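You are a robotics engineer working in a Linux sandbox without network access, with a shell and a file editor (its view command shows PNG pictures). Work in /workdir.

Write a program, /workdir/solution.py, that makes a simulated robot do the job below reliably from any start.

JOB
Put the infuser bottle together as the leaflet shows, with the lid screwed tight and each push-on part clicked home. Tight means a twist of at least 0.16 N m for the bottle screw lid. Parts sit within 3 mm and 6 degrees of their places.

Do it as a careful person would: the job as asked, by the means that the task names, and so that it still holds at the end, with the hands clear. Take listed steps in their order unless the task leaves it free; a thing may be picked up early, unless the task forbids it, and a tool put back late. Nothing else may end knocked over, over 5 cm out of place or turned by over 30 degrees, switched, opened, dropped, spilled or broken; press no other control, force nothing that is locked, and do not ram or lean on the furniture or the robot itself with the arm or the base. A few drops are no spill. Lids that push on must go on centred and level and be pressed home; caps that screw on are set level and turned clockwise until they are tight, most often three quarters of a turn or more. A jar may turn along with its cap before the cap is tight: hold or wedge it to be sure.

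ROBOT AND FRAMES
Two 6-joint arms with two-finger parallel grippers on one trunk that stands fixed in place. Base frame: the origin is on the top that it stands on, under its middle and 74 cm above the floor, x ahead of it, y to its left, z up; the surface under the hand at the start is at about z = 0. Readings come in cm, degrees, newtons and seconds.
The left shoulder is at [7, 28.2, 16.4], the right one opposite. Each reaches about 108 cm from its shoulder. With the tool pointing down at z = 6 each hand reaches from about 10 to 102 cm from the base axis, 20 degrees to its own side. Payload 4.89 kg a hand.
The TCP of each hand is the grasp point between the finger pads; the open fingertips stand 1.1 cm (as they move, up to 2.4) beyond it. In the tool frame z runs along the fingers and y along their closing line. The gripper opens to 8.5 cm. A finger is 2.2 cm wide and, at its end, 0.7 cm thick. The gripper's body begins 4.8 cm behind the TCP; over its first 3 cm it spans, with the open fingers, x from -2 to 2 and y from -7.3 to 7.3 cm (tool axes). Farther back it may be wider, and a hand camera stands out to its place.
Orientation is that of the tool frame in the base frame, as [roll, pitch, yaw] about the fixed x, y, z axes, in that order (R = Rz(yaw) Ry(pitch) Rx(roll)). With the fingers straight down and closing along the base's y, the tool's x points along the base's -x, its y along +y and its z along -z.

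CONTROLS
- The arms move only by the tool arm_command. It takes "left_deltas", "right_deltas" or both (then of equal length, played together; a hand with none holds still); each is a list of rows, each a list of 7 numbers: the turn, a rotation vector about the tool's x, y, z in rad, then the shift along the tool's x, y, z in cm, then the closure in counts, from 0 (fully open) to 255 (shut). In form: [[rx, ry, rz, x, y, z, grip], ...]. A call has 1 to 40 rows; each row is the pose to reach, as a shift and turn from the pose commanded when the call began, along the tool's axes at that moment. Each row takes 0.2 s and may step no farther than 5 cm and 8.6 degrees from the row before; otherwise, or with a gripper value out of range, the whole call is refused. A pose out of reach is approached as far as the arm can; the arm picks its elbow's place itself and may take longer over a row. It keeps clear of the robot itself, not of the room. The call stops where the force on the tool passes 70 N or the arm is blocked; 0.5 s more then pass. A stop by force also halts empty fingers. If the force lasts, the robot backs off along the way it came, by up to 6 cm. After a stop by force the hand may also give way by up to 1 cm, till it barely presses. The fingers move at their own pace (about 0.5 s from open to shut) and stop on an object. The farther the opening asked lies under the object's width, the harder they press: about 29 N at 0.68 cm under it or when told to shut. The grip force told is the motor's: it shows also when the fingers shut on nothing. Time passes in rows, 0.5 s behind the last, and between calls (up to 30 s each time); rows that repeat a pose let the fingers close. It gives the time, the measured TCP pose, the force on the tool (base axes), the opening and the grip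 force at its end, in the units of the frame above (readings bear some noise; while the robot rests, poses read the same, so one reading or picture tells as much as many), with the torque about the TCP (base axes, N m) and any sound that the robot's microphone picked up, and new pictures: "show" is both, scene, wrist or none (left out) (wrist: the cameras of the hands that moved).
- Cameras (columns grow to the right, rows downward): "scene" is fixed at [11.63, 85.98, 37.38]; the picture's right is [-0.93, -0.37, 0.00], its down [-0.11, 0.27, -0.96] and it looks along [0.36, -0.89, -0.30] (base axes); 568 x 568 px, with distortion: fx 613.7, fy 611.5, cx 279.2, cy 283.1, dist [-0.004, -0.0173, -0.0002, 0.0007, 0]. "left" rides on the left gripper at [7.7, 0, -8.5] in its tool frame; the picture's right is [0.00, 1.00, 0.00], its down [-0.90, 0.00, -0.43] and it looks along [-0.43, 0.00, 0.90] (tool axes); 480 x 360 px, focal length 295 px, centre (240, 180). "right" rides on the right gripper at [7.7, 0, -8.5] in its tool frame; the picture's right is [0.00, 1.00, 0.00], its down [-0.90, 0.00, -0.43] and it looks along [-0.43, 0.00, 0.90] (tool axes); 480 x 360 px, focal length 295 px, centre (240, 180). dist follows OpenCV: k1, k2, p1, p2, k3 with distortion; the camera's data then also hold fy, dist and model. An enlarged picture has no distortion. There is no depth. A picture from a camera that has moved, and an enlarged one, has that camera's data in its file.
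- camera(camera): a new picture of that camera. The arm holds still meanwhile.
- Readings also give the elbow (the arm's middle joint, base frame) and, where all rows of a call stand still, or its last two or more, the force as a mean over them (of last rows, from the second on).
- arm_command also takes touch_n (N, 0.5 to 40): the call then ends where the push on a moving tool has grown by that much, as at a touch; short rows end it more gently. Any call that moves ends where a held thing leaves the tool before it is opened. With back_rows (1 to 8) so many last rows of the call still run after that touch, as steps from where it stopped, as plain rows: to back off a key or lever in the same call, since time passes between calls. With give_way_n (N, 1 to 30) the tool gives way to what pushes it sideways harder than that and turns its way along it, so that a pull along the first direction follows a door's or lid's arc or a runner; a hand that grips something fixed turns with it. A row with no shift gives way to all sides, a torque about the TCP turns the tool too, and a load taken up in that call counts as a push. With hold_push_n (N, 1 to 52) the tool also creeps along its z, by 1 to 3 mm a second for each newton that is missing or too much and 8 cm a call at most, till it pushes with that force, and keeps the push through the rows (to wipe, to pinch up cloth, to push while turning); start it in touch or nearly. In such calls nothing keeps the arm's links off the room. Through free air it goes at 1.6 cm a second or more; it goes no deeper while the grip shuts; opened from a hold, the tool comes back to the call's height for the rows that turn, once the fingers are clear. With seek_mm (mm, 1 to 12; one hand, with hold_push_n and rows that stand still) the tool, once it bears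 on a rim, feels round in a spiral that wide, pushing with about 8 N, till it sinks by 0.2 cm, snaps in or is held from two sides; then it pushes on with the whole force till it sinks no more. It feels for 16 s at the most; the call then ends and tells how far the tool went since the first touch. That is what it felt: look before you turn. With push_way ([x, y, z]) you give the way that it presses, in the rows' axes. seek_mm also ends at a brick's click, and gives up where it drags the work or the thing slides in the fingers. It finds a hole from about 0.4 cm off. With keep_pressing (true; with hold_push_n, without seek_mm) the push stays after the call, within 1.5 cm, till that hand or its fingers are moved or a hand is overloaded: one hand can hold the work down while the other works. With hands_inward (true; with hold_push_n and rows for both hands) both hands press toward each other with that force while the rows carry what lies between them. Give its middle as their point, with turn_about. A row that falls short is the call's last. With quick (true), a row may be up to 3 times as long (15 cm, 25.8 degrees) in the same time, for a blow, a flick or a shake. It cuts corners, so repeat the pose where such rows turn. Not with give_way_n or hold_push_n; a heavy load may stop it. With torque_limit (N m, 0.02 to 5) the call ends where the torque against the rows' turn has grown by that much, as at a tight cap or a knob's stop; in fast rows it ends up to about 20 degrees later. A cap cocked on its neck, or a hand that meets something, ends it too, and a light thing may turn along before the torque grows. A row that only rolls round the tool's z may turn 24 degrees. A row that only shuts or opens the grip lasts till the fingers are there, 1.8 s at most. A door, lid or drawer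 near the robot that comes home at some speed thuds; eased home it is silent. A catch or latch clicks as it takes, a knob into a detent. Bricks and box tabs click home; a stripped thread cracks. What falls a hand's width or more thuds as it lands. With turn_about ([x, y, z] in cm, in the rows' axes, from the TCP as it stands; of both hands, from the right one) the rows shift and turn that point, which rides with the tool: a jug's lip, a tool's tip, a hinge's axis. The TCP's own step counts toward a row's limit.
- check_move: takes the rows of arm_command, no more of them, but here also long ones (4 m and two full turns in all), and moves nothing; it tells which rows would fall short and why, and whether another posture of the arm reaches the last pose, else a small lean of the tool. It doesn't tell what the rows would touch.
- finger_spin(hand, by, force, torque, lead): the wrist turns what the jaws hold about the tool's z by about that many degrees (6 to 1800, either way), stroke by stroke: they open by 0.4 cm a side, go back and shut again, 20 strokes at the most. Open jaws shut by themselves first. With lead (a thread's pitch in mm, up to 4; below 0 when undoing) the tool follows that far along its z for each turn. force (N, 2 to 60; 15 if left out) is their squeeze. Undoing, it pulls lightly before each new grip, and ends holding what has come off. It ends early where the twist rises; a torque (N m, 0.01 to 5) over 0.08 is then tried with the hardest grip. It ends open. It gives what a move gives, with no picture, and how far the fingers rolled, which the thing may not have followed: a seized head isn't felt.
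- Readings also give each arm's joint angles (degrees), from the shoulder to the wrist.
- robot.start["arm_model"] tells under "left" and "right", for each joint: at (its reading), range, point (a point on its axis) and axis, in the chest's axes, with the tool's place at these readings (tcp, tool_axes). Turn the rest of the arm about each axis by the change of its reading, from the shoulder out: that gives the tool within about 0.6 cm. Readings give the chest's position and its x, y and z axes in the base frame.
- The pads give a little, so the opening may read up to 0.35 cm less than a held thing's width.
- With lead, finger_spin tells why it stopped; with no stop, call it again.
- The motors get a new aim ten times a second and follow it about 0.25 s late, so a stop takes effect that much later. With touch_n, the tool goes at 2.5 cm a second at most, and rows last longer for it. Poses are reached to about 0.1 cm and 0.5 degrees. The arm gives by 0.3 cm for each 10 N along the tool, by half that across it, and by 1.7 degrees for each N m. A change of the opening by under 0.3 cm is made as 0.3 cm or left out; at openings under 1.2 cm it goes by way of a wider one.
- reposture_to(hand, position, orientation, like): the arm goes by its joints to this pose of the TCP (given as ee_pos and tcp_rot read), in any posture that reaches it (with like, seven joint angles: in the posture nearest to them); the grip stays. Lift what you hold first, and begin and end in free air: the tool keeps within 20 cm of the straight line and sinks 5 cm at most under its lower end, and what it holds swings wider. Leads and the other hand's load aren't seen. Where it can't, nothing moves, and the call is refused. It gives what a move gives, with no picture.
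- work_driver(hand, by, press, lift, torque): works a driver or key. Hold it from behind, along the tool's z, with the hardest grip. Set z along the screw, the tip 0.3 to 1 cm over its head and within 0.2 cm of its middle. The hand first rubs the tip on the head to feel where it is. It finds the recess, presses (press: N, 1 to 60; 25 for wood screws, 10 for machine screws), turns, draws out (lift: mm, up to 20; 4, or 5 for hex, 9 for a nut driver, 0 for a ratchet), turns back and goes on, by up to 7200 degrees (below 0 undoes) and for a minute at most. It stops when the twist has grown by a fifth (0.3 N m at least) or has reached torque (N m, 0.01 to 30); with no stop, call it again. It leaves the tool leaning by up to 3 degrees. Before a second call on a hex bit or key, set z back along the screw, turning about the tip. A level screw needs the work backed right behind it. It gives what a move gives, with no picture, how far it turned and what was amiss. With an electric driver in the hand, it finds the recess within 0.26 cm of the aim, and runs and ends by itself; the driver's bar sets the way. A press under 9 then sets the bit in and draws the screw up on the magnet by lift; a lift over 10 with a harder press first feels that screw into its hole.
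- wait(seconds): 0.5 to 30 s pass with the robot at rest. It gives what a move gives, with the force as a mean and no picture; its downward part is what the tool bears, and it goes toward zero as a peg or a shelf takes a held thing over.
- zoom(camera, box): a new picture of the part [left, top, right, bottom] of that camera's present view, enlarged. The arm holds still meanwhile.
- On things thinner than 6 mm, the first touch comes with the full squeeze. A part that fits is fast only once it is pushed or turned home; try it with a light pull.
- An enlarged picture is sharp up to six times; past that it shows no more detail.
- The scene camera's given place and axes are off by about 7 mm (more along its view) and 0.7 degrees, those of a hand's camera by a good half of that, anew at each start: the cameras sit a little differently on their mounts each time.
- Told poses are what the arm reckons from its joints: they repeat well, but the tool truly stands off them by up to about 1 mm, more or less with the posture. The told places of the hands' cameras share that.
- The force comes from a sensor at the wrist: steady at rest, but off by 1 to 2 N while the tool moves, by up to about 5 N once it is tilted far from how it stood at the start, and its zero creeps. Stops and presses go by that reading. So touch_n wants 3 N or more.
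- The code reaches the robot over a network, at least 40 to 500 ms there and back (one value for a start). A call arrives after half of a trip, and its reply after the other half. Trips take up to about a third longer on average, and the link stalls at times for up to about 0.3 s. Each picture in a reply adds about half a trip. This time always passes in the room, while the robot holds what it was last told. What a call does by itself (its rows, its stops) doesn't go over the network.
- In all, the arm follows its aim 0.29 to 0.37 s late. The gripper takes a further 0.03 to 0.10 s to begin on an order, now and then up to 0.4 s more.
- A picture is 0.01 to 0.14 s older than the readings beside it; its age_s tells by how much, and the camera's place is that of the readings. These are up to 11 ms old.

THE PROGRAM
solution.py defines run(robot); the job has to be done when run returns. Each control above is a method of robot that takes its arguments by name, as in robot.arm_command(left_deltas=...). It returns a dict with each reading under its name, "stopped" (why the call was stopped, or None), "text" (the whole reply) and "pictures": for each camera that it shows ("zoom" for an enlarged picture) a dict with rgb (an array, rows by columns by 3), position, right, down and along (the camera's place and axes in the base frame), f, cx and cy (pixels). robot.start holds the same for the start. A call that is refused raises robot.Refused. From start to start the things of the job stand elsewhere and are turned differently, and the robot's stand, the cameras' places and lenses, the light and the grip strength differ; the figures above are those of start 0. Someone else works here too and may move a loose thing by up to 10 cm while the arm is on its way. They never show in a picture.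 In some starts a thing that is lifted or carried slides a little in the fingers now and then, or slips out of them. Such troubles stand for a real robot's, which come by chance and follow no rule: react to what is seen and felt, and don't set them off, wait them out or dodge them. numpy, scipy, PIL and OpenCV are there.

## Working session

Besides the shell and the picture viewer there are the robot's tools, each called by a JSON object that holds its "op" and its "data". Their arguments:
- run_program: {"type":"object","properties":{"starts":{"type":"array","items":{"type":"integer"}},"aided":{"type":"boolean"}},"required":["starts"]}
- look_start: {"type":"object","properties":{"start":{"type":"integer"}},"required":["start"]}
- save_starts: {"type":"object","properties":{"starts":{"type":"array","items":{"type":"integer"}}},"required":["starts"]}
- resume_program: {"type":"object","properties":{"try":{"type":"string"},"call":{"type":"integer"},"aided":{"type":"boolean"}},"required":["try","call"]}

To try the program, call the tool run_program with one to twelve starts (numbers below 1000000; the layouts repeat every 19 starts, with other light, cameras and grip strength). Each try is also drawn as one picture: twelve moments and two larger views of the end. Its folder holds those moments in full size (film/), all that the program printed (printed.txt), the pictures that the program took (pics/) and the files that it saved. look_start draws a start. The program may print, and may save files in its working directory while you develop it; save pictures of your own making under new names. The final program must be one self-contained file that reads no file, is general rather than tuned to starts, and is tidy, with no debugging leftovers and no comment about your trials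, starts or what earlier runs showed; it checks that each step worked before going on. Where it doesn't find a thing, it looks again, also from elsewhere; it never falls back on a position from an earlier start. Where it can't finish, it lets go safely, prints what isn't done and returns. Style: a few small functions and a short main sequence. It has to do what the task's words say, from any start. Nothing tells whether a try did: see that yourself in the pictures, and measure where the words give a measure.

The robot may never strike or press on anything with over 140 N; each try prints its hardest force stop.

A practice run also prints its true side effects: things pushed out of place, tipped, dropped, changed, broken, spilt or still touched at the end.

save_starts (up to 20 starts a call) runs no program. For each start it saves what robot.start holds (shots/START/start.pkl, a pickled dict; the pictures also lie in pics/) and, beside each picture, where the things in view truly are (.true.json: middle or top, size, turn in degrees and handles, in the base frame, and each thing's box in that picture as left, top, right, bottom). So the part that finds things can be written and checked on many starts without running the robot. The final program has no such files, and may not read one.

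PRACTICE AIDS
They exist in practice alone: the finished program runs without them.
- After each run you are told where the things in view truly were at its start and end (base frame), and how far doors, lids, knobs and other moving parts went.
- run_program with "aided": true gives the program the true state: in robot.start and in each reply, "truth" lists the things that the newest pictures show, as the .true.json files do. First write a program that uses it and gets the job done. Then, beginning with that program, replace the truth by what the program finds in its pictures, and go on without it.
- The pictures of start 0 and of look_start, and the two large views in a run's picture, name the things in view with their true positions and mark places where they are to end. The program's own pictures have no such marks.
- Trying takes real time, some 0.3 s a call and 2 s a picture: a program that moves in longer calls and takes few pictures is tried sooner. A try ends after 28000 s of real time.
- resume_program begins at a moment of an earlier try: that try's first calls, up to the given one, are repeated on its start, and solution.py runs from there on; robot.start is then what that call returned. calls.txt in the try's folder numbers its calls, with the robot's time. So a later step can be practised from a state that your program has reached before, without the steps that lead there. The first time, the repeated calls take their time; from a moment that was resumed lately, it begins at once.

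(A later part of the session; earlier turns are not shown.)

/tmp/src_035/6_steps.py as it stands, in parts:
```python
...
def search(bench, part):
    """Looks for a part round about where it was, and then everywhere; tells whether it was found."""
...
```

View /tmp/v.png

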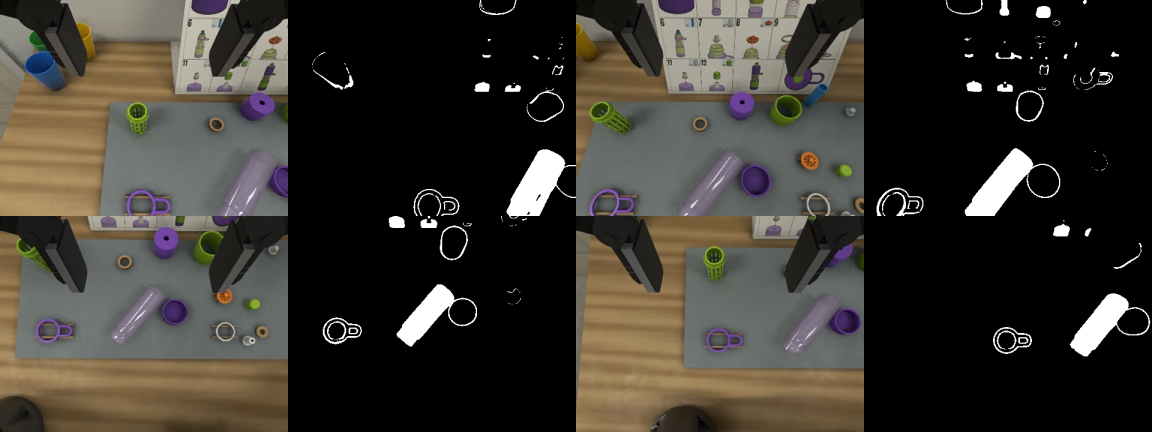

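```bash
cd /workdir && python - <<'E'
import re,glob,collections,numpy as np
W=collections.defaultdict(list)
for f in glob.glob('/workdir/runs/03[45]*/log.txt'):
    for l in open(f):
        m=re.search(r'fit (\w+) ([a-z ]+) \[([\d, ]+)\] score ([\d.]+).* err \[([^\]]+)\]',l)
        if m:
            e=np.array(m[5].split(),float)
            if np.linalg.norm(e)<0.45 and (m[1]!='approach' or ',' not in m[3]): W[m[1],m[2]].append(float(m[4]))
for k in sorted(W): v=np.sort(W[k]); print(k,len(v),v[:4],'med',np.median(v))
E
f() { grep -v "check:\|'grip': 8.5\|cand\|fit approach" $1 | cut -c1-185; }; f runs/035_start43/log.txt | awk '/RESULT ok seal ring/{f=1} f' | sed -n '28,75p'
```

```text
('approach', 'basket') 30 [0.48 0.49 0.5  0.5 ] med 0.585
('approach', 'body') 44 [0.19 0.21 0.23 0.24] med 0.31
('approach', 'cap') 19 [0.57 0.61 0.64 0.68] med 0.71
('approach', 'carry loop') 34 [0.45 0.48 0.48 0.49] med 0.53
('approach', 'ice stick') 28 [0.48 0.51 0.55 0.56] med 0.65
('approach', 'lid') 39 [0.12 0.2  0.28 0.34] med 0.46
('approach', 'seal ring') 29 [0.51 0.58 0.6  0.6 ] med 0.64
('approach', 'sleeve') 27 [0.53 0.55 0.58 0.58] med 0.62
('approach', 'spout') 43 [0.45 0.52 0.55 0.57] med 0.67
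('approach', 'stopper') 29 [0.52 0.61 0.62 0.63] med 0.73
('approach', 'strainer') 37 [0.18 0.33 0.34 0.34] med 0.45
('check_load', 'basket') 55 [0.35 0.42 0.44 0.45] med 0.52
('check_load', 'body') 79 [0.19 0.2  0.21 0.23] med 0.39
('check_load', 'cap') 30 [0.61 0.62 0.63 0.63] med 0.72
('check_load', 'carry loop') 50 [0.12 0.21 0.27 0.3 ] med 0.47
('check_load', 'ice stick') 42 [0.44 0.46 0.46 0.48] med 0.555
('check_load', 'lid') 61 [0.18 0.35 0.37 0.37] med 0.45
('check_load', 'seal ring') 34 [0.25 0.25 0.29 0.31] med 0.46
('check_load', 'sleeve') 44 [0.48 0.49 0.51 0.51] med 0.55
('check_load', 'spout') 70 [0.4  0.5  0.5  0.51] med 0.6
('check_load', 'stopper') 44 [0.44 0.45 0.49 0.5 ] med 0.635
('check_load', 'strainer') 54 [0.32 0.33 0.34 0.34] med 0.435
('is_seated', 'basket') 42 [0.52 0.52 0.52 0.53] med 0.55
('is_seated', 'carry loop') 44 [0.35 0.35 0.35 0.35] med 0.39
('is_seated', 'ice stick') 42 [0.35 0.4  0.41 0.41] med 0.52
('is_seated', 'seal ring') 36 [0.28 0.37 0.49 0.52] med 0.6
('is_seated', 'sleeve') 44 [0.21 0.22 0.22 0.22] med 0.24
('locate_bottle', 'basket') 119 [0.36 0.36 0.36 0.38] med 0.48
('locate_bottle', 'body') 135 [0.2  0.29 0.29 0.3 ] med 0.4
('locate_bottle', 'boot') 72 [0.47 0.47 0.48 0.48] med 0.55
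('locate_bottle', 'carry loop') 63 [0.36 0.37 0.37 0.38] med 0.55
('locate_bottle', 'ice stick') 63 [0.26 0.27 0.28 0.33] med 0.39
('locate_bottle', 'lid') 42 [0.4  0.4  0.4  0.42] med 0.48
('locate_bottle', 'spout') 42 [0.44 0.45 0.47 0.51] med 0.62
('locate_bottle', 'strainer') 108 [0.27 0.29 0.29 0.3 ] med 0.495
[878 1506s]     r {'grip': 4.57, 'gf': 27.0} p [ 41.39 -27.41   5.22] tip 3.19 w 5.51 F [1.3, -0.5, -1.3] Mz 0.01 j6 1.7  
[881 1511s]  > hold_bottle left
[884 1521s]     l {'touch_n': 4} p [28.33 -6.15 10.42] tip 9.28 w 8.47 F [0.9, -0.9, -0.6] Mz -0.14 j6 14.7  
[885 1523s]     l {'grip': 6.5, 'gf': 0.1} p [28.32 -6.16 10.43] tip 8.62 w 6.47 F [1.3, -0.7, -0.7] Mz -0.14 j6 14.8  
[886 1524s]     l {'grip': 5.8, 'gf': 0.1} p [28.32 -6.15 10.42] tip 8.46 w 5.81 F [1.2, -0.8, -0.5] Mz -0.15 j6 14.8  
[887 1526s]     l {'grip': 5.3, 'gf': 0.0} p [28.32 -6.15 10.43] tip 8.36 w 5.29 F [1.2, -1.0, -0.7] Mz -0.16 j6 14.8  
[888 1528s]     l {'grip': 4.0, 'gf': 29.3} p [28.33 -6.15 10.43] tip 8.32 w 5.11 F [1.1, -0.6, -0.4] Mz -0.12 j6 14.8  
[888 1528s]  > carry_over lid right
[897 1541s]   fit locate_bottle strainer [168, 169, 170] score 0.33 moved [0.01 0.03 0.  ] [28.44 -6.09 17.86] tilt 0.0 err [ 0.04  0.01 -0.04] true tilt 0
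[897 1541s]   fit locate_bottle strainer [168, 169, 170] score 0.32 moved [ 0.01  0.03 -0.  ] [28.44 -6.09 17.85] tilt 0.0 err [ 0.04  0.01 -0.05] true tilt 0
[897 1541s]   fit locate_bottle strainer [168, 169, 170] score 0.32 moved [ 0.  0. -0.] [28.44 -6.09 17.86] tilt 0.0 err [ 0.04  0.01 -0.04] true tilt 0
[898 1541s]    fit check_load lid [171] score 0.43 moved [ 0.02 -0.04 -0.12] [28.4  -6.07 23.14] tilt 0.7 err [ 0.    0.03 -0.06] true tilt 1
[898 1541s]    fit check_load lid [171] score 0.43 moved [ 0.02 -0.04 -0.13] [28.39 -6.07 23.13] tilt 0.9 err [-0.01  0.03 -0.07] true tilt 1
[898 1541s]   = check_load lid [28.38 -6.03 23.26] tilt 0.2 err [-0.02  0.07  0.06] true tilt 1 -> 
[899 1544s]  > lower lid right
[901 1552s]     r {'touch_n': 4} p [28.45 -6.11 20.12] tip 18.09 w 5.51 F [0.2, -0.4, -0.4] Mz 0.01 j6 -155.4 stopped in row 29 (right hand): the force on the tool change 
[901 1552s]  > screw_tight lid right
[902 1554s]     r {'hold_push_n': 6} p [28.49 -6.08 20.11] tip 18.08 w 5.51 F [-1.1, -1.2, 6.4] Mz -0.01 j6 -155.4  
[903 1559s]     r {'hold_push_n': 6, 'torque_limit': 0.15} p [28.41 -6.12 19.97] tip 17.94 w 5.51 F [1.0, -1.7, 5.6] Mz 0.05 j6 -35.4  
[904 1563s]     r {'hold_push_n': 6, 'torque_limit': 0.15} p [28.4  -6.07 19.83] tip 17.80 w 5.51 F [0.0, -2.1, 6.3] Mz 0.04 j6 84.8  
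[905 1566s]     r {'hold_push_n': 6, 'torque_limit': 0.15} p [28.46 -6.03 19.74] tip 17.71 w 5.51 F [-0.3, -1.4, 5.4] Mz 0.04 j6 167.7  
[906 1568s]     r {'grip': 6.6, 'gf': 0.0} p [28.44 -6.05 19.75] tip 17.98 w 6.62 F [1.1, -0.4, -1.5] Mz 0.01 j6 167.6  
[909 1580s]     r {'grip': 4.57, 'gf': 25.5} p [28.42 -6.09 19.75] tip 17.73 w 5.55 F [1.5, -1.2, -0.4] Mz 0.0 j6 -164.6  
[910 1582s]     r {'hold_push_n': 6} p [28.45 -6.08 19.73] tip 17.71 w 5.55 F [0.8, -1.1, 6.3] Mz 0.01 j6 -164.7  
[911 1586s]     r {'hold_push_n': 6, 'torque_limit': 0.15} p [28.34 -6.03 19.59] tip 17.57 w 5.55 F [2.5, -2.2, 3.3] Mz 0.05 j6 -44.5  
[912 1591s]     r {'hold_push_n': 6, 'torque_limit': 0.15} p [28.45 -6.03 19.45] tip 17.43 w 5.55 F [0.4, -1.6, 3.8] Mz 0.05 j6 75.1  
[913 1594s]     r {'hold_push_n': 6, 'torque_limit': 0.15} p [28.49 -6.04 19.33] tip 17.31 w 5.55 F [-0.4, -1.5, 5.5] Mz 0.05 j6 168.1  
[914 1596s]     r {'grip': 6.6, 'gf': 0.0} p [28.48 -6.05 19.34] tip 17.55 w 6.55 F [1.3, -0.5, -1.8] Mz 0.02 j6 168.1  
[917 1608s]     r {'grip': 4.57, 'gf': 27.5} p [28.45 -6.09 19.38] tip 17.37 w 5.59 F [1.5, -0.9, -0.7] Mz 0.01 j6 -165.1  
[918 1610s]     r {'hold_push_n': 6} p [28.48 -6.07 19.37] tip 17.36 w 5.59 F [0.5, -1.6, 6.5] Mz 0.01 j6 -165.1  
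[919 1612s]     r {'hold_push_n': 6, 'torque_limit': 0.15} p [28.41 -6.09 19.32] tip 17.31 w 5.59 F [1.7, -0.2, -0.3] Mz -0.19 j6 -115.1 stopped in row 8 (right hand): the torque grew b
[920 1614s]     r {'hold_push_n': 6} p [28.43 -6.05 19.31] tip 17.30 w 5.59 F [0.3, -2.1, 6.3] Mz 0.22 j6 -111.8  
[921 1615s]     r {'hold_push_n': 6} p [28.43 -6.04 19.31] tip 17.30 w 5.59 F [0.0, -2.1, 6.4] Mz 0.28 j6 -107.9  
[922 1617s]     r {'hold_push_n': 6} p [28.42 -6.02 19.3 ] tip 17.29 w 5.59 F [0.3, -1.9, 6.2] Mz 0.28 j6 -104.0  
[923 1618s]     r {'hold_push_n': 6} p [28.42 -6.02 19.3 ] tip 17.29 w 5.59 F [0.3, -2.2, 6.2] Mz 0.32 j6 -99.8  
[924 1620s]    r {'grip': 6.37, 'gf': 0.0} p [28.41 -6.04 19.3 ] tip 17.48 w 6.4 F [1.4, -0.4, -1.4] Mz 0.01 j6 -99.7  
[928 1627s]    l {'grip': 5.0, 'gf': 2.5} p [28.33 -6.13 10.43] tip 8.32 w 5.11 F [0.6, -1.3, -1.0] Mz -0.12 j6 14.6  
[929 1628s]    l {'grip': 5.6, 'gf': 0.0} p [28.33 -6.13 10.43] tip 8.42 w 5.59 F [0.8, -0.8, -0.9] Mz -0.11 j6 14.6  
[933 1634s] = mount lid [28.51 -5.99 17.21] tilt 0.9 err [ 0.11  0.11 -5.99] true tilt 1 -> True
[933 1634s] RESULT ok lid 151 calls
[933 1634s]  > approach spout
[937 1642s]   = plan_grasp spout [ 27.11 -35.81   2.37] tilt 1.1 err [0.01 0.09 0.07] true tilt 0 -> ('left', (255, 0, 2.3), 'w 1.41')
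[939 1650s]     l {} p [ 28.09 -32.97  13.83] tip 11.42 w 2.55 F [0.9, 0.5, -0.9] Mz 0.0 j6 -41.6  thud
[943 1652s]  > pick spout left
[945 1657s]     l {'touch_n': 4} p [ 27.12 -35.88   4.8 ] tip 2.39 w 2.55 F [0.3, 0.8, -0.1] Mz 0.0 j6 -39.3  
[947 1660s]     l {'grip': 0.4, 'gf': 29.5} p [ 27.11 -35.88   4.81] tip 2.36 w 1.44 F [0.4, 0.5, 0.1] Mz -0.01 j6 -39.8  
[948 1661s]  > carry_over spout left
[957 1670s]   fit locate_bottle lid [174, 175, 176] score 0.00 moved [0. 0. 0.] [28.51 -5.99 17.14] tilt 0.0 err [23.81  0.21 14.24] true tilt 94
```

```bash
cd /workdir; ls; wc -l src/*.py dev/*.py
```

```text
dev
pics
runs
shots
solution.py
src
start0
tmp
   169 src/1_kit.py
   212 src/2_sight.py
   122 src/3_find.py
   181 src/4_arm.py
   108 src/5_bench.py
   647 src/6_steps.py
    11 dev/build.py
    40 dev/collect.py
    35 dev/drop.py
    18 dev/ev_wide.py
     7 dev/grid.py
   124 dev/hooks.py
    29 dev/kin.py
    98 dev/lib0.py
    17 dev/lint.py
    17 dev/mont.py
    45 dev/off.py
    24 dev/profile.py
    58 dev/profile2.py
    10 dev/show.py
     8 dev/sub.py
     9 dev/x_rel.py
    22 dev/x_stick.py
  2011 total
```

```bash
cd /workdir; cat src/1_kit.py src/2_sight.py
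```

```text
"""Assembles the infuser bottle. Lengths are in cm, angles in degrees, forces in N."""
from collections import Counter
from itertools import islice, permutations, product

import cv2
import numpy as np
from scipy.ndimage import gaussian_filter1d
from scipy.optimize import least_squares
from scipy.spatial import ConvexHull
from scipy.spatial.distance import cdist
from scipy.spatial.transform import Rotation

UP = np.array([0.0, 0.0, 1.0])
BOARD_TOP = 0.9


class Trouble(Exception):
    """A step did not work out."""


def first(count, results):
    """The first so many results that are not empty."""
    return list(islice(filter(None, results), count))


def best_first(scored):
    return sorted(scored, key=lambda item: -item[0])


def unit(v):
    return v / np.linalg.norm(v, axis=-1, keepdims=True)


def turn(vector):
    return cv2.Rodrigues(np.array(vector, float))[0]


def rotation_vector(R):
    return Rotation.from_matrix(R).as_rotvec()


def angle(a, b):
    return np.degrees(np.arccos(np.clip(a @ b, -1, 1)))


def swing(a, b):
    """The shortest rotation that takes direction a to direction b."""
    normal = np.cross(a, b) + [1e-9, 0, 0]
    return turn(unit(normal) * np.radians(angle(a, b)))


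def heading(yaw, tilt=90.0):
    yaw, tilt = np.radians([yaw, tilt])
    return np.array([np.cos(yaw) * np.sin(tilt), np.sin(yaw) * np.sin(tilt), np.cos(tilt)])


def azimuth(v):
    return np.degrees(np.arctan2(v[1], v[0]))


def wrapped(degrees):
    return (degrees + 180) % 360 - 180


def pointing(yaw, lean=0.0):
    """Tool axes with the fingers down, then leaning toward the direction yaw. At no lean the camera is behind."""
    return Rotation.from_euler('ZY', [yaw, 180 - lean], degrees=True).as_matrix()


class Pose:
    """Where a round part is: its middle and the direction from its foot to its top."""

    def __init__(self, middle, axis=UP):
        self.middle, self.axis = np.array(middle, float), unit(np.array(axis, float))
        self.frame = swing(UP, self.axis)
        self.tilt = angle(UP, self.axis)

    def moved(self, R, shift):
        return Pose(R @ self.middle + shift, R @ self.axis)


class Part:
    """A solid of revolution, given by its cross-section as (radius, height) corners."""

    def __init__(self, name, colour, *corners):
        self.name, self.colour = name, colour
        self.radius, self.height = np.max(corners, axis=0)
        self.section = np.array(corners, float) - [0, self.height / 2]
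        self.size = np.hypot(self.radius, self.height / 2)
        self.solid = np.zeros((int(self.height * 50) + 4, int(self.radius * 50) + 3), np.uint8)
        cv2.fillPoly(self.solid, [np.int32(np.round(np.array(corners) * 50 + [0, 1]))], 1)
        self.solid = cv2.erode(self.solid, np.ones((3, 3)))
        self.sides = list(zip(self.section, np.roll(self.section, -1, axis=0)))
        self.grain = self.size / 24
        self.skin = np.vstack([circle(r, z, self.grain)[0] for a, b in self.sides
                               for r, z in np.linspace(a, b, int(np.linalg.norm(b - a) / self.grain) + 2)])
        rows, columns = np.nonzero(self.solid)
        balance = np.average(rows, weights=columns) / 50
        self.tipping = np.degrees(np.arctan2(self.section[:2, 0].max(), balance))
        self.rests = rests(self.section, [0, balance - self.height / 2])
        self.pose, self.yaw, self.decoys = None, 0.0, []

    def contains(self, points):
        local = (points - self.pose.middle) @ self.pose.frame
        r, z = np.hypot(local[..., 0], local[..., 1]), local[..., 2] + self.height / 2
        rows, columns = self.solid.shape
        return self.solid[np.clip(z * 50 + 1.5, 0, rows - 1).astype(int),
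                          np.minimum(r * 50 + 0.5, columns - 1).astype(int)] > 0

    def distance(self, points, pose=None):
        """How far the points are from the cylinder that encloses the part."""
        pose = pose or self.pose
        x, y, z = ((points - pose.middle) @ pose.frame).T
        return outside(np.hypot(x, y) - self.radius, np.abs(z) - self.height / 2)

    def girth(self, height):
        return np.nonzero(self.solid[int(height * 50) + 1])[0].max() / 25 + 0.04

    def surface(self, pose):
        return self.skin @ pose.frame.T + pose.middle

    def at(self, height, pose=None):
        """The point of its axis that lies so far from its foot."""
        pose = pose or self.pose
        return pose.middle + pose.axis * (height - self.height / 2)


def rests(section, balance):
    """How a part with this section and point of balance can lie on a flat top, as (tilt, height of its middle)."""
    outline = np.vstack([section, section * [-1, 1]])
    hull = ConvexHull(outline)
    return sorted((np.degrees(np.arccos(-nz)), -offset)
                  for (nr, nz, offset), (a, b) in zip(hull.equations, outline[hull.simplices])
                  if nr > -1e-6 and min((balance - a) @ unit(b - a), (balance - b) @ unit(a - b)) > -0.11 * offset)


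def circle(radius, z, spacing):
    """Points round the z axis, and their outward directions."""
    a = np.linspace(0, 2 * np.pi, int(2 * np.pi * radius / spacing) + 1, endpoint=False)
    outward = np.column_stack([np.cos(a), np.sin(a), 0 * a])
    return outward * radius + UP * z, outward


def outside(*gaps):
    """Distance from a box-like solid, given how far a point lies beyond each of its faces."""
    gaps = np.array(gaps)
    return np.linalg.norm(np.maximum(gaps, 0), axis=0) + np.minimum(gaps.max(axis=0), 0)


BOOT = Part('boot', 'purple', (0, 0), (2.9, 0), (2.98, .1), (2.98, 2.36), (2.78, 2.36), (2.62, 2.22), (2.62, .4),
            (0, .4))
BODY = Part('body', 'pink', (0, 0), (2.5, 0), (2.6, .1), (2.6, 12.72), (2.18, 12.72), (2.18, 15), (1.97, 15),
            (1.97, 12.5), (2.33, 12.5), (2.33, .4), (0, .4))
SLEEVE = Part('sleeve', 'green', (2.65, 0), (2.96, 0), (2.96, 4.96), (2.65, 4.96))
LOOP = Part('carry loop', 'purple', (2.29, 0), (2.8, 0), (2.8, .6), (2.39, .6), (2.29, .5))
BASKET = Part('basket', 'green', (0, 0), (1.7, 0), (1.8, .15), (1.8, 8.48), (2.2, 8.48), (2.2, 8.76), (1.83, 8.76),
              (1.83, 9.7), (1.65, 9.7), (1.54, 9.58), (1.54, .43), (0, .43))
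STICK = Part('ice stick', 'blue', (0, 0), (1, 0), (1.1, .15), (1.1, 7.68), (.88, 7.68), (.79, 7.6), (.79, 7.02),
             (0, 7.02))
STOPPER = Part('stopper', 'white', (0, 0), (.62, 0), (.73, .1), (.73, .56), (1.1, .56), (1.1, .79), (.6, .79),
               (.6, 1.88), (.5, 1.99), (0, 1.99))
STRAINER = Part('strainer', 'orange', (1.25, 0), (1.45, 0), (1.45, .56), (1.85, .56), (1.85, .76), (.5, .76),
                (.5, 1.61), (.4, 1.71), (0, 1.71), (0, .5), (1.25, .5))
RING = Part('seal ring', 'white', (1.89, 0), (2.22, 0), (2.22, .47), (1.97, .47), (1.89, .4))
LID = Part('lid', 'purple', (2.3, 0), (2.76, 0), (2.76, 4.69), (.7, 4.69), (.58, 4.58), (.58, 4.03), (2.3, 4.03))
SPOUT = Part('spout', 'white', (.34, 0), (.55, 0), (.55, .64), (1.15, .64), (1.15, .86), (.72, .86), (.72, 2.62),
             (.66, 2.69), (.34, 2.69))
CAP = Part('cap', 'green', (.75, 0), (1.15, 0), (1.15, 2.07), (.95, 2.28), (0, 2.28), (0, 1.8), (.75, 1.8))
PARTS = [BOOT, BODY, SLEEVE, LOOP, BASKET, STICK, STOPPER, STRAINER, RING, LID, SPOUT, CAP]


# ---------------------------------------------------------------- seeing

HUES = {'green': (60, 150), 'blue': (185, 235), 'purple': (250, 300), 'orange': (5, 34), 'wood': (15, 50)}


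class View:
    """A picture from a hand's camera, with the hand as it stood."""

    def __init__(self, arm, picture):
        self.arm, self.p, self.R, self.width = arm, arm.p, arm.R, arm.width
        self.f, self.centre = picture['f'], np.array([picture['cx'], picture['cy']]) - 0.5
        self.log = np.log(cv2.GaussianBlur(np.float32(picture['rgb']), (0, 0), 0.7) + 8)
        chroma = self.log - self.log[..., 1:2]
        grey = (np.abs(chroma).max(axis=2) < 0.25) & (self.log[..., 1] > 4.2)
        if grey.mean() > 0.1:
            self.log -= np.median(chroma[grey], axis=0)
        self.masks = {}

    @property
    def eye(self):
        return self.p + self.R @ self.arm.eye

    def project(self, points):
        local = (points - self.eye) @ self.R @ self.arm.lens
        return self.centre + self.f * local[..., :2] / np.maximum(local[..., 2:], 0.1)

    def scale(self, point):
        """Pixels to the centimetre at that point."""
        return self.f / max((point - self.eye) @ self.R @ self.arm.lens[:, 2], 1)

    def ground(self, pixel, z):
        """The point at height z that the pixel shows."""
        ray = self.R @ self.arm.lens @ [*(pixel - self.centre), self.f]
        return self.eye + ray * (z - self.eye[2]) / min(ray[2], -1e-3)

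    def shows(self, points):
        """Which points lie within the picture and not behind the fingers."""
        pixels = self.project(points)
        within = ((pixels > 1) & (pixels < np.array(self.log.shape[1::-1]) - 2)).all(axis=1)
        local = (points - self.p) @ self.R
        ray = self.arm.eye - local
        share = (np.linspace(-1.2, 1.2, 7)[:, None] - local[:, 0]) / (ray[:, 0] + 1e-9)
        _, y, z = (local + share[..., None] * ray).T
        back, out = fingertip(self.width) - z, np.abs(y) - self.width / 2
        finger = (back > -0.08) & (out > -0.08) & (out < np.interp(back, [0.3, 0.6, 3, 5], [0.8, 1.5, 1.6, 4]))
        return within & ~(((finger | (z < -4.5) & (np.abs(y) < 7)) & (share.T > 0) & (share.T < 1)).any(axis=1))

    def mask(self, colour):
        """The pixels that have this colour."""
        if colour not in self.masks:
            red, green, blue = cv2.split(self.log)
            hue, strength, _ = cv2.split(cv2.cvtColor(np.exp(self.log) / 255, cv2.COLOR_RGB2HSV))
            if colour == 'pink':
                found = ((red + blue) / 2 - green > 0.045) & (strength < 0.4) & (green > 3.9)
            elif colour == 'grey':
                found = (strength < 0.2) & (green > 3.7)
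            elif colour == 'white':
                small = cv2.resize(np.uint8(self.log * 40), None, fx=60 / self.f, fy=60 / self.f)
                around = cv2.resize(cv2.medianBlur(small, 13), green.shape[::-1]) / 40
                found = (strength < 0.25) & (blue - around[..., 2] > 0.14)
            else:
                low, high = HUES[colour]
                found = (hue > low) & (hue < high) & (strength > (0.68 if colour == 'orange' else 0.3))
            self.masks[colour] = np.float32(found)
        return self.masks[colour]


def fingertip(width):
    """How far the fingertips stand beyond the TCP at this opening."""
    return np.sqrt(5.715 ** 2 - (width / 2 - 0.6) ** 2) - 3.265


def sample(image, pixels):
    return cv2.remap(image, np.float32(pixels), None, cv2.INTER_LINEAR, borderMode=cv2.BORDER_REPLICATE)


def hidden(points, eye, part):
    """Which points the part hides from the eye."""
    rays = unit(eye - points)
    nearest = ((part.pose.middle - points) * rays).sum(axis=1)
    miss = np.linalg.norm(points + rays * nearest[:, None] - part.pose.middle, axis=1)
    result = (miss < part.size) & (nearest > -part.size)
    steps = np.maximum(nearest[result, None] + np.arange(-part.size, part.size, 0.1), 0.05)
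    result[result] = part.contains(points[result, None] + rays[result, None] * steps[..., None]).any(axis=1)
    return result


def edges(part, view):
    """Points on the edges and outlines of the part that the view shows, their directions and weights."""
    eye = (view.eye - part.pose.middle) @ part.pose.frame
    normals = unit(np.array([[b[1] - a[1], a[0] - b[0]] for a, b in part.sides]))
    pieces = []
    for (a, b), normal, before in zip(part.sides, normals, np.roll(normals, 1, axis=0)):
        if a[0] > 0:
            points, outward = circle(*a, part.grain)
            facing = sum(((outward * n[0] + UP * n[1]) * (eye - points)).sum(axis=1) > 0 for n in (normal, before))
            pieces.append((points, np.cross(UP, outward), np.array([0, 1, 0.4])[facing]))
        cosine = (normal @ a - normal[1] * eye[2]) / max(normal[0] * np.hypot(*eye[:2]), 1e-6)
        if normal[0] > 0.1 and abs(cosine) < 1:
            line = np.linspace(a, b, int(np.linalg.norm(b - a) / part.grain) + 3)[1:-1]
            for side in (-1, 1):
                outward = heading(azimuth(eye) + side * np.degrees(np.arccos(cosine)))
                plane = np.array([outward, UP])
                pieces.append((line @ plane, np.tile(unit(b - a) @ plane, (len(line), 1)), np.ones(len(line))))
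    points, tangents, weights = (np.concatenate(column) for column in zip(*pieces))
    points, tangents = points @ part.pose.frame.T + part.pose.middle, tangents @ part.pose.frame.T
    keep = (weights > 0) & view.shows(points)
    for other in PARTS:
        if other.pose and (other is part or other is not BODY):
            keep[keep] = ~hidden(points[keep], view.eye, other)
    return points[keep], tangents[keep], weights[keep]


def evidence(part, view, reach):
    """Across each expected edge: how much the picture looks like one, and how a pose change moves it."""
    points, tangents, weights = edges(part, view)
    if len(points) < 20:
        return None
    scale = view.scale(part.pose.middle)
    pixels = view.project(points)
    along = unit(view.project(points + 0.01 * tangents) - pixels)
    across = along[:, ::-1] * [-1, 1]
    gradient = np.stack([((view.project(points + 0.01 * e) - pixels) * across).sum(axis=1) * 100 / scale
                         for e in np.eye(3)], axis=1)
    motion = np.hstack([gradient, np.cross(points - part.pose.middle, gradient)])
    step = reach / 30 * scale
    spots = pixels[:, None] + across[:, None] * np.arange(-30, 31)[:, None] * step
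    blur = max(0.8, step)
    image, offset = cv2.GaussianBlur(view.log, (0, 0), blur), across[:, None] * blur * 1.5
    contrast = np.linalg.norm(sample(image, spots + offset) - sample(image, spots - offset), axis=2)
    strength = contrast ** 2 / (contrast ** 2 + 0.12 ** 2)
    peaks = contrast >= cv2.dilate(contrast, np.ones((1, 2 * int(blur / step) + 1)))
    if part.colour != 'pink':
        mask = view.mask('grey' if part.colour == 'white' else part.colour)
        strength *= np.maximum(sample(mask, spots + offset * 1.5), sample(mask, spots - offset * 1.5))
    return strength * peaks, motion, weights / weights.sum(), np.full(len(points), 1 / scale)


def fit(part, views, doubt):
    """Moves the part's pose onto the edges in the views and returns the share of them that is found.

    The rows of doubt are the shifts and turns (rad) by which the pose may be off.
    """
    doubt = np.array(doubt, float)
    start, change = part.pose, np.zeros(len(doubt))
    spread = np.linalg.norm(doubt * np.repeat([1, part.size], 3), axis=1).max()
    draws = np.random.default_rng(0).normal(size=(900, len(doubt)))
    draws[0] = 0
    for share in (1, 0.5, 0.2, 0.08, 0):
        reach = max(2.5 * spread * share, 0.25)
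        tables = [table for table in (evidence(part, view, reach) for view in views) if table]
        if not tables:
            part.pose = start
            return 0.0
        peaks, motion, weights, pixel = (np.concatenate(column) for column in zip(*tables))
        motion, offsets = motion @ doubt.T, np.linspace(-reach, reach, 61)
        step = np.zeros(len(doubt))
        if spread * share > 0.03:
            near = cv2.GaussianBlur(peaks, (15, 1), 2.5)[::3]
            columns = np.clip(draws * share @ motion[::3].T / reach * 30 + 30.5, 0, 60).astype(int)
            votes = np.minimum(near[np.arange(len(near)), columns], 0.16) @ weights[::3]
            step = draws[np.argmax(votes * (1 - 0.01 * ((change + draws * share) ** 2).sum(axis=1)))] * share
        for width in np.geomspace(reach / 8, reach / 16, 6):
            width = np.maximum(width, 0.8 * pixel)[:, None]
            match = peaks * np.exp(-0.5 * ((offsets - (motion @ step)[:, None]) / width) ** 2)
            found = match.max(axis=1)
            target = match @ offsets / (match.sum(axis=1) + 1e-9)
            weighted = motion.T * weights * found * 10 / width[:, 0] ** 2
            step = np.linalg.solve(weighted @ motion + np.eye(len(doubt)), weighted @ target - change)
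        change += step
        part.pose = Pose(start.middle + change @ doubt[:, :3], turn(change @ doubt[:, 3:]) @ start.axis)
    return found @ weights / len(tables)


def refit(part, views, *doubts):
    """Fits the part once for each doubt and keeps the best result, with a bias toward the earlier ones."""
    start, results = part.pose, []
    for rank, doubt in enumerate(doubts):
        part.pose = start
        score = fit(part, views, doubt)
        results.append((score * 0.83 ** rank, score, part.pose))
    _, score, part.pose = best_first(results)[0]
    return score


def loosely(side, height, tilt):
    """Doubt about a pose: to the sides, in height and in its direction."""
    return np.diag([side, side, height, *np.radians([tilt] * 3)])


def fit_mount(arm, views):
    """Finds how the camera sits on the hand from views of the boot on the board; tells whether they agree."""
    guess, sightings = BOOT.pose, []
    for view in views:
        BOOT.pose = guess
        if fit(BOOT, [view], loosely(0.5, 0.5, 0)) > 0.3:
            sightings.append((view, (BOOT.pose.middle - view.eye) @ view.R @ arm.lens))

    def misses(x):
        middle, result = np.array([*x[6:], BOARD_TOP + BOOT.height / 2]), [x[:3] / 0.4, x[3:6] / 0.01]
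        for view, seen in sightings:
            miss = ((middle - view.p) @ view.R - arm.eye - x[:3]) @ arm.lens @ turn(x[3:6]) - seen
            result.append((miss - 0.75 * unit(seen) * (miss @ unit(seen))) / 0.025)
        return np.concatenate(result)

    best = least_squares(misses, [0] * 6 + [*guess.middle[:2]], loss='soft_l1', x_scale='jac')
    BOOT.pose = Pose([*best.x[6:], BOARD_TOP + BOOT.height / 2])
    arm.eye, arm.lens = arm.eye + best.x[:3], arm.lens @ turn(best.x[3:6])
    return len(sightings) >= 4 and np.abs(best.fun).max() < 5
```

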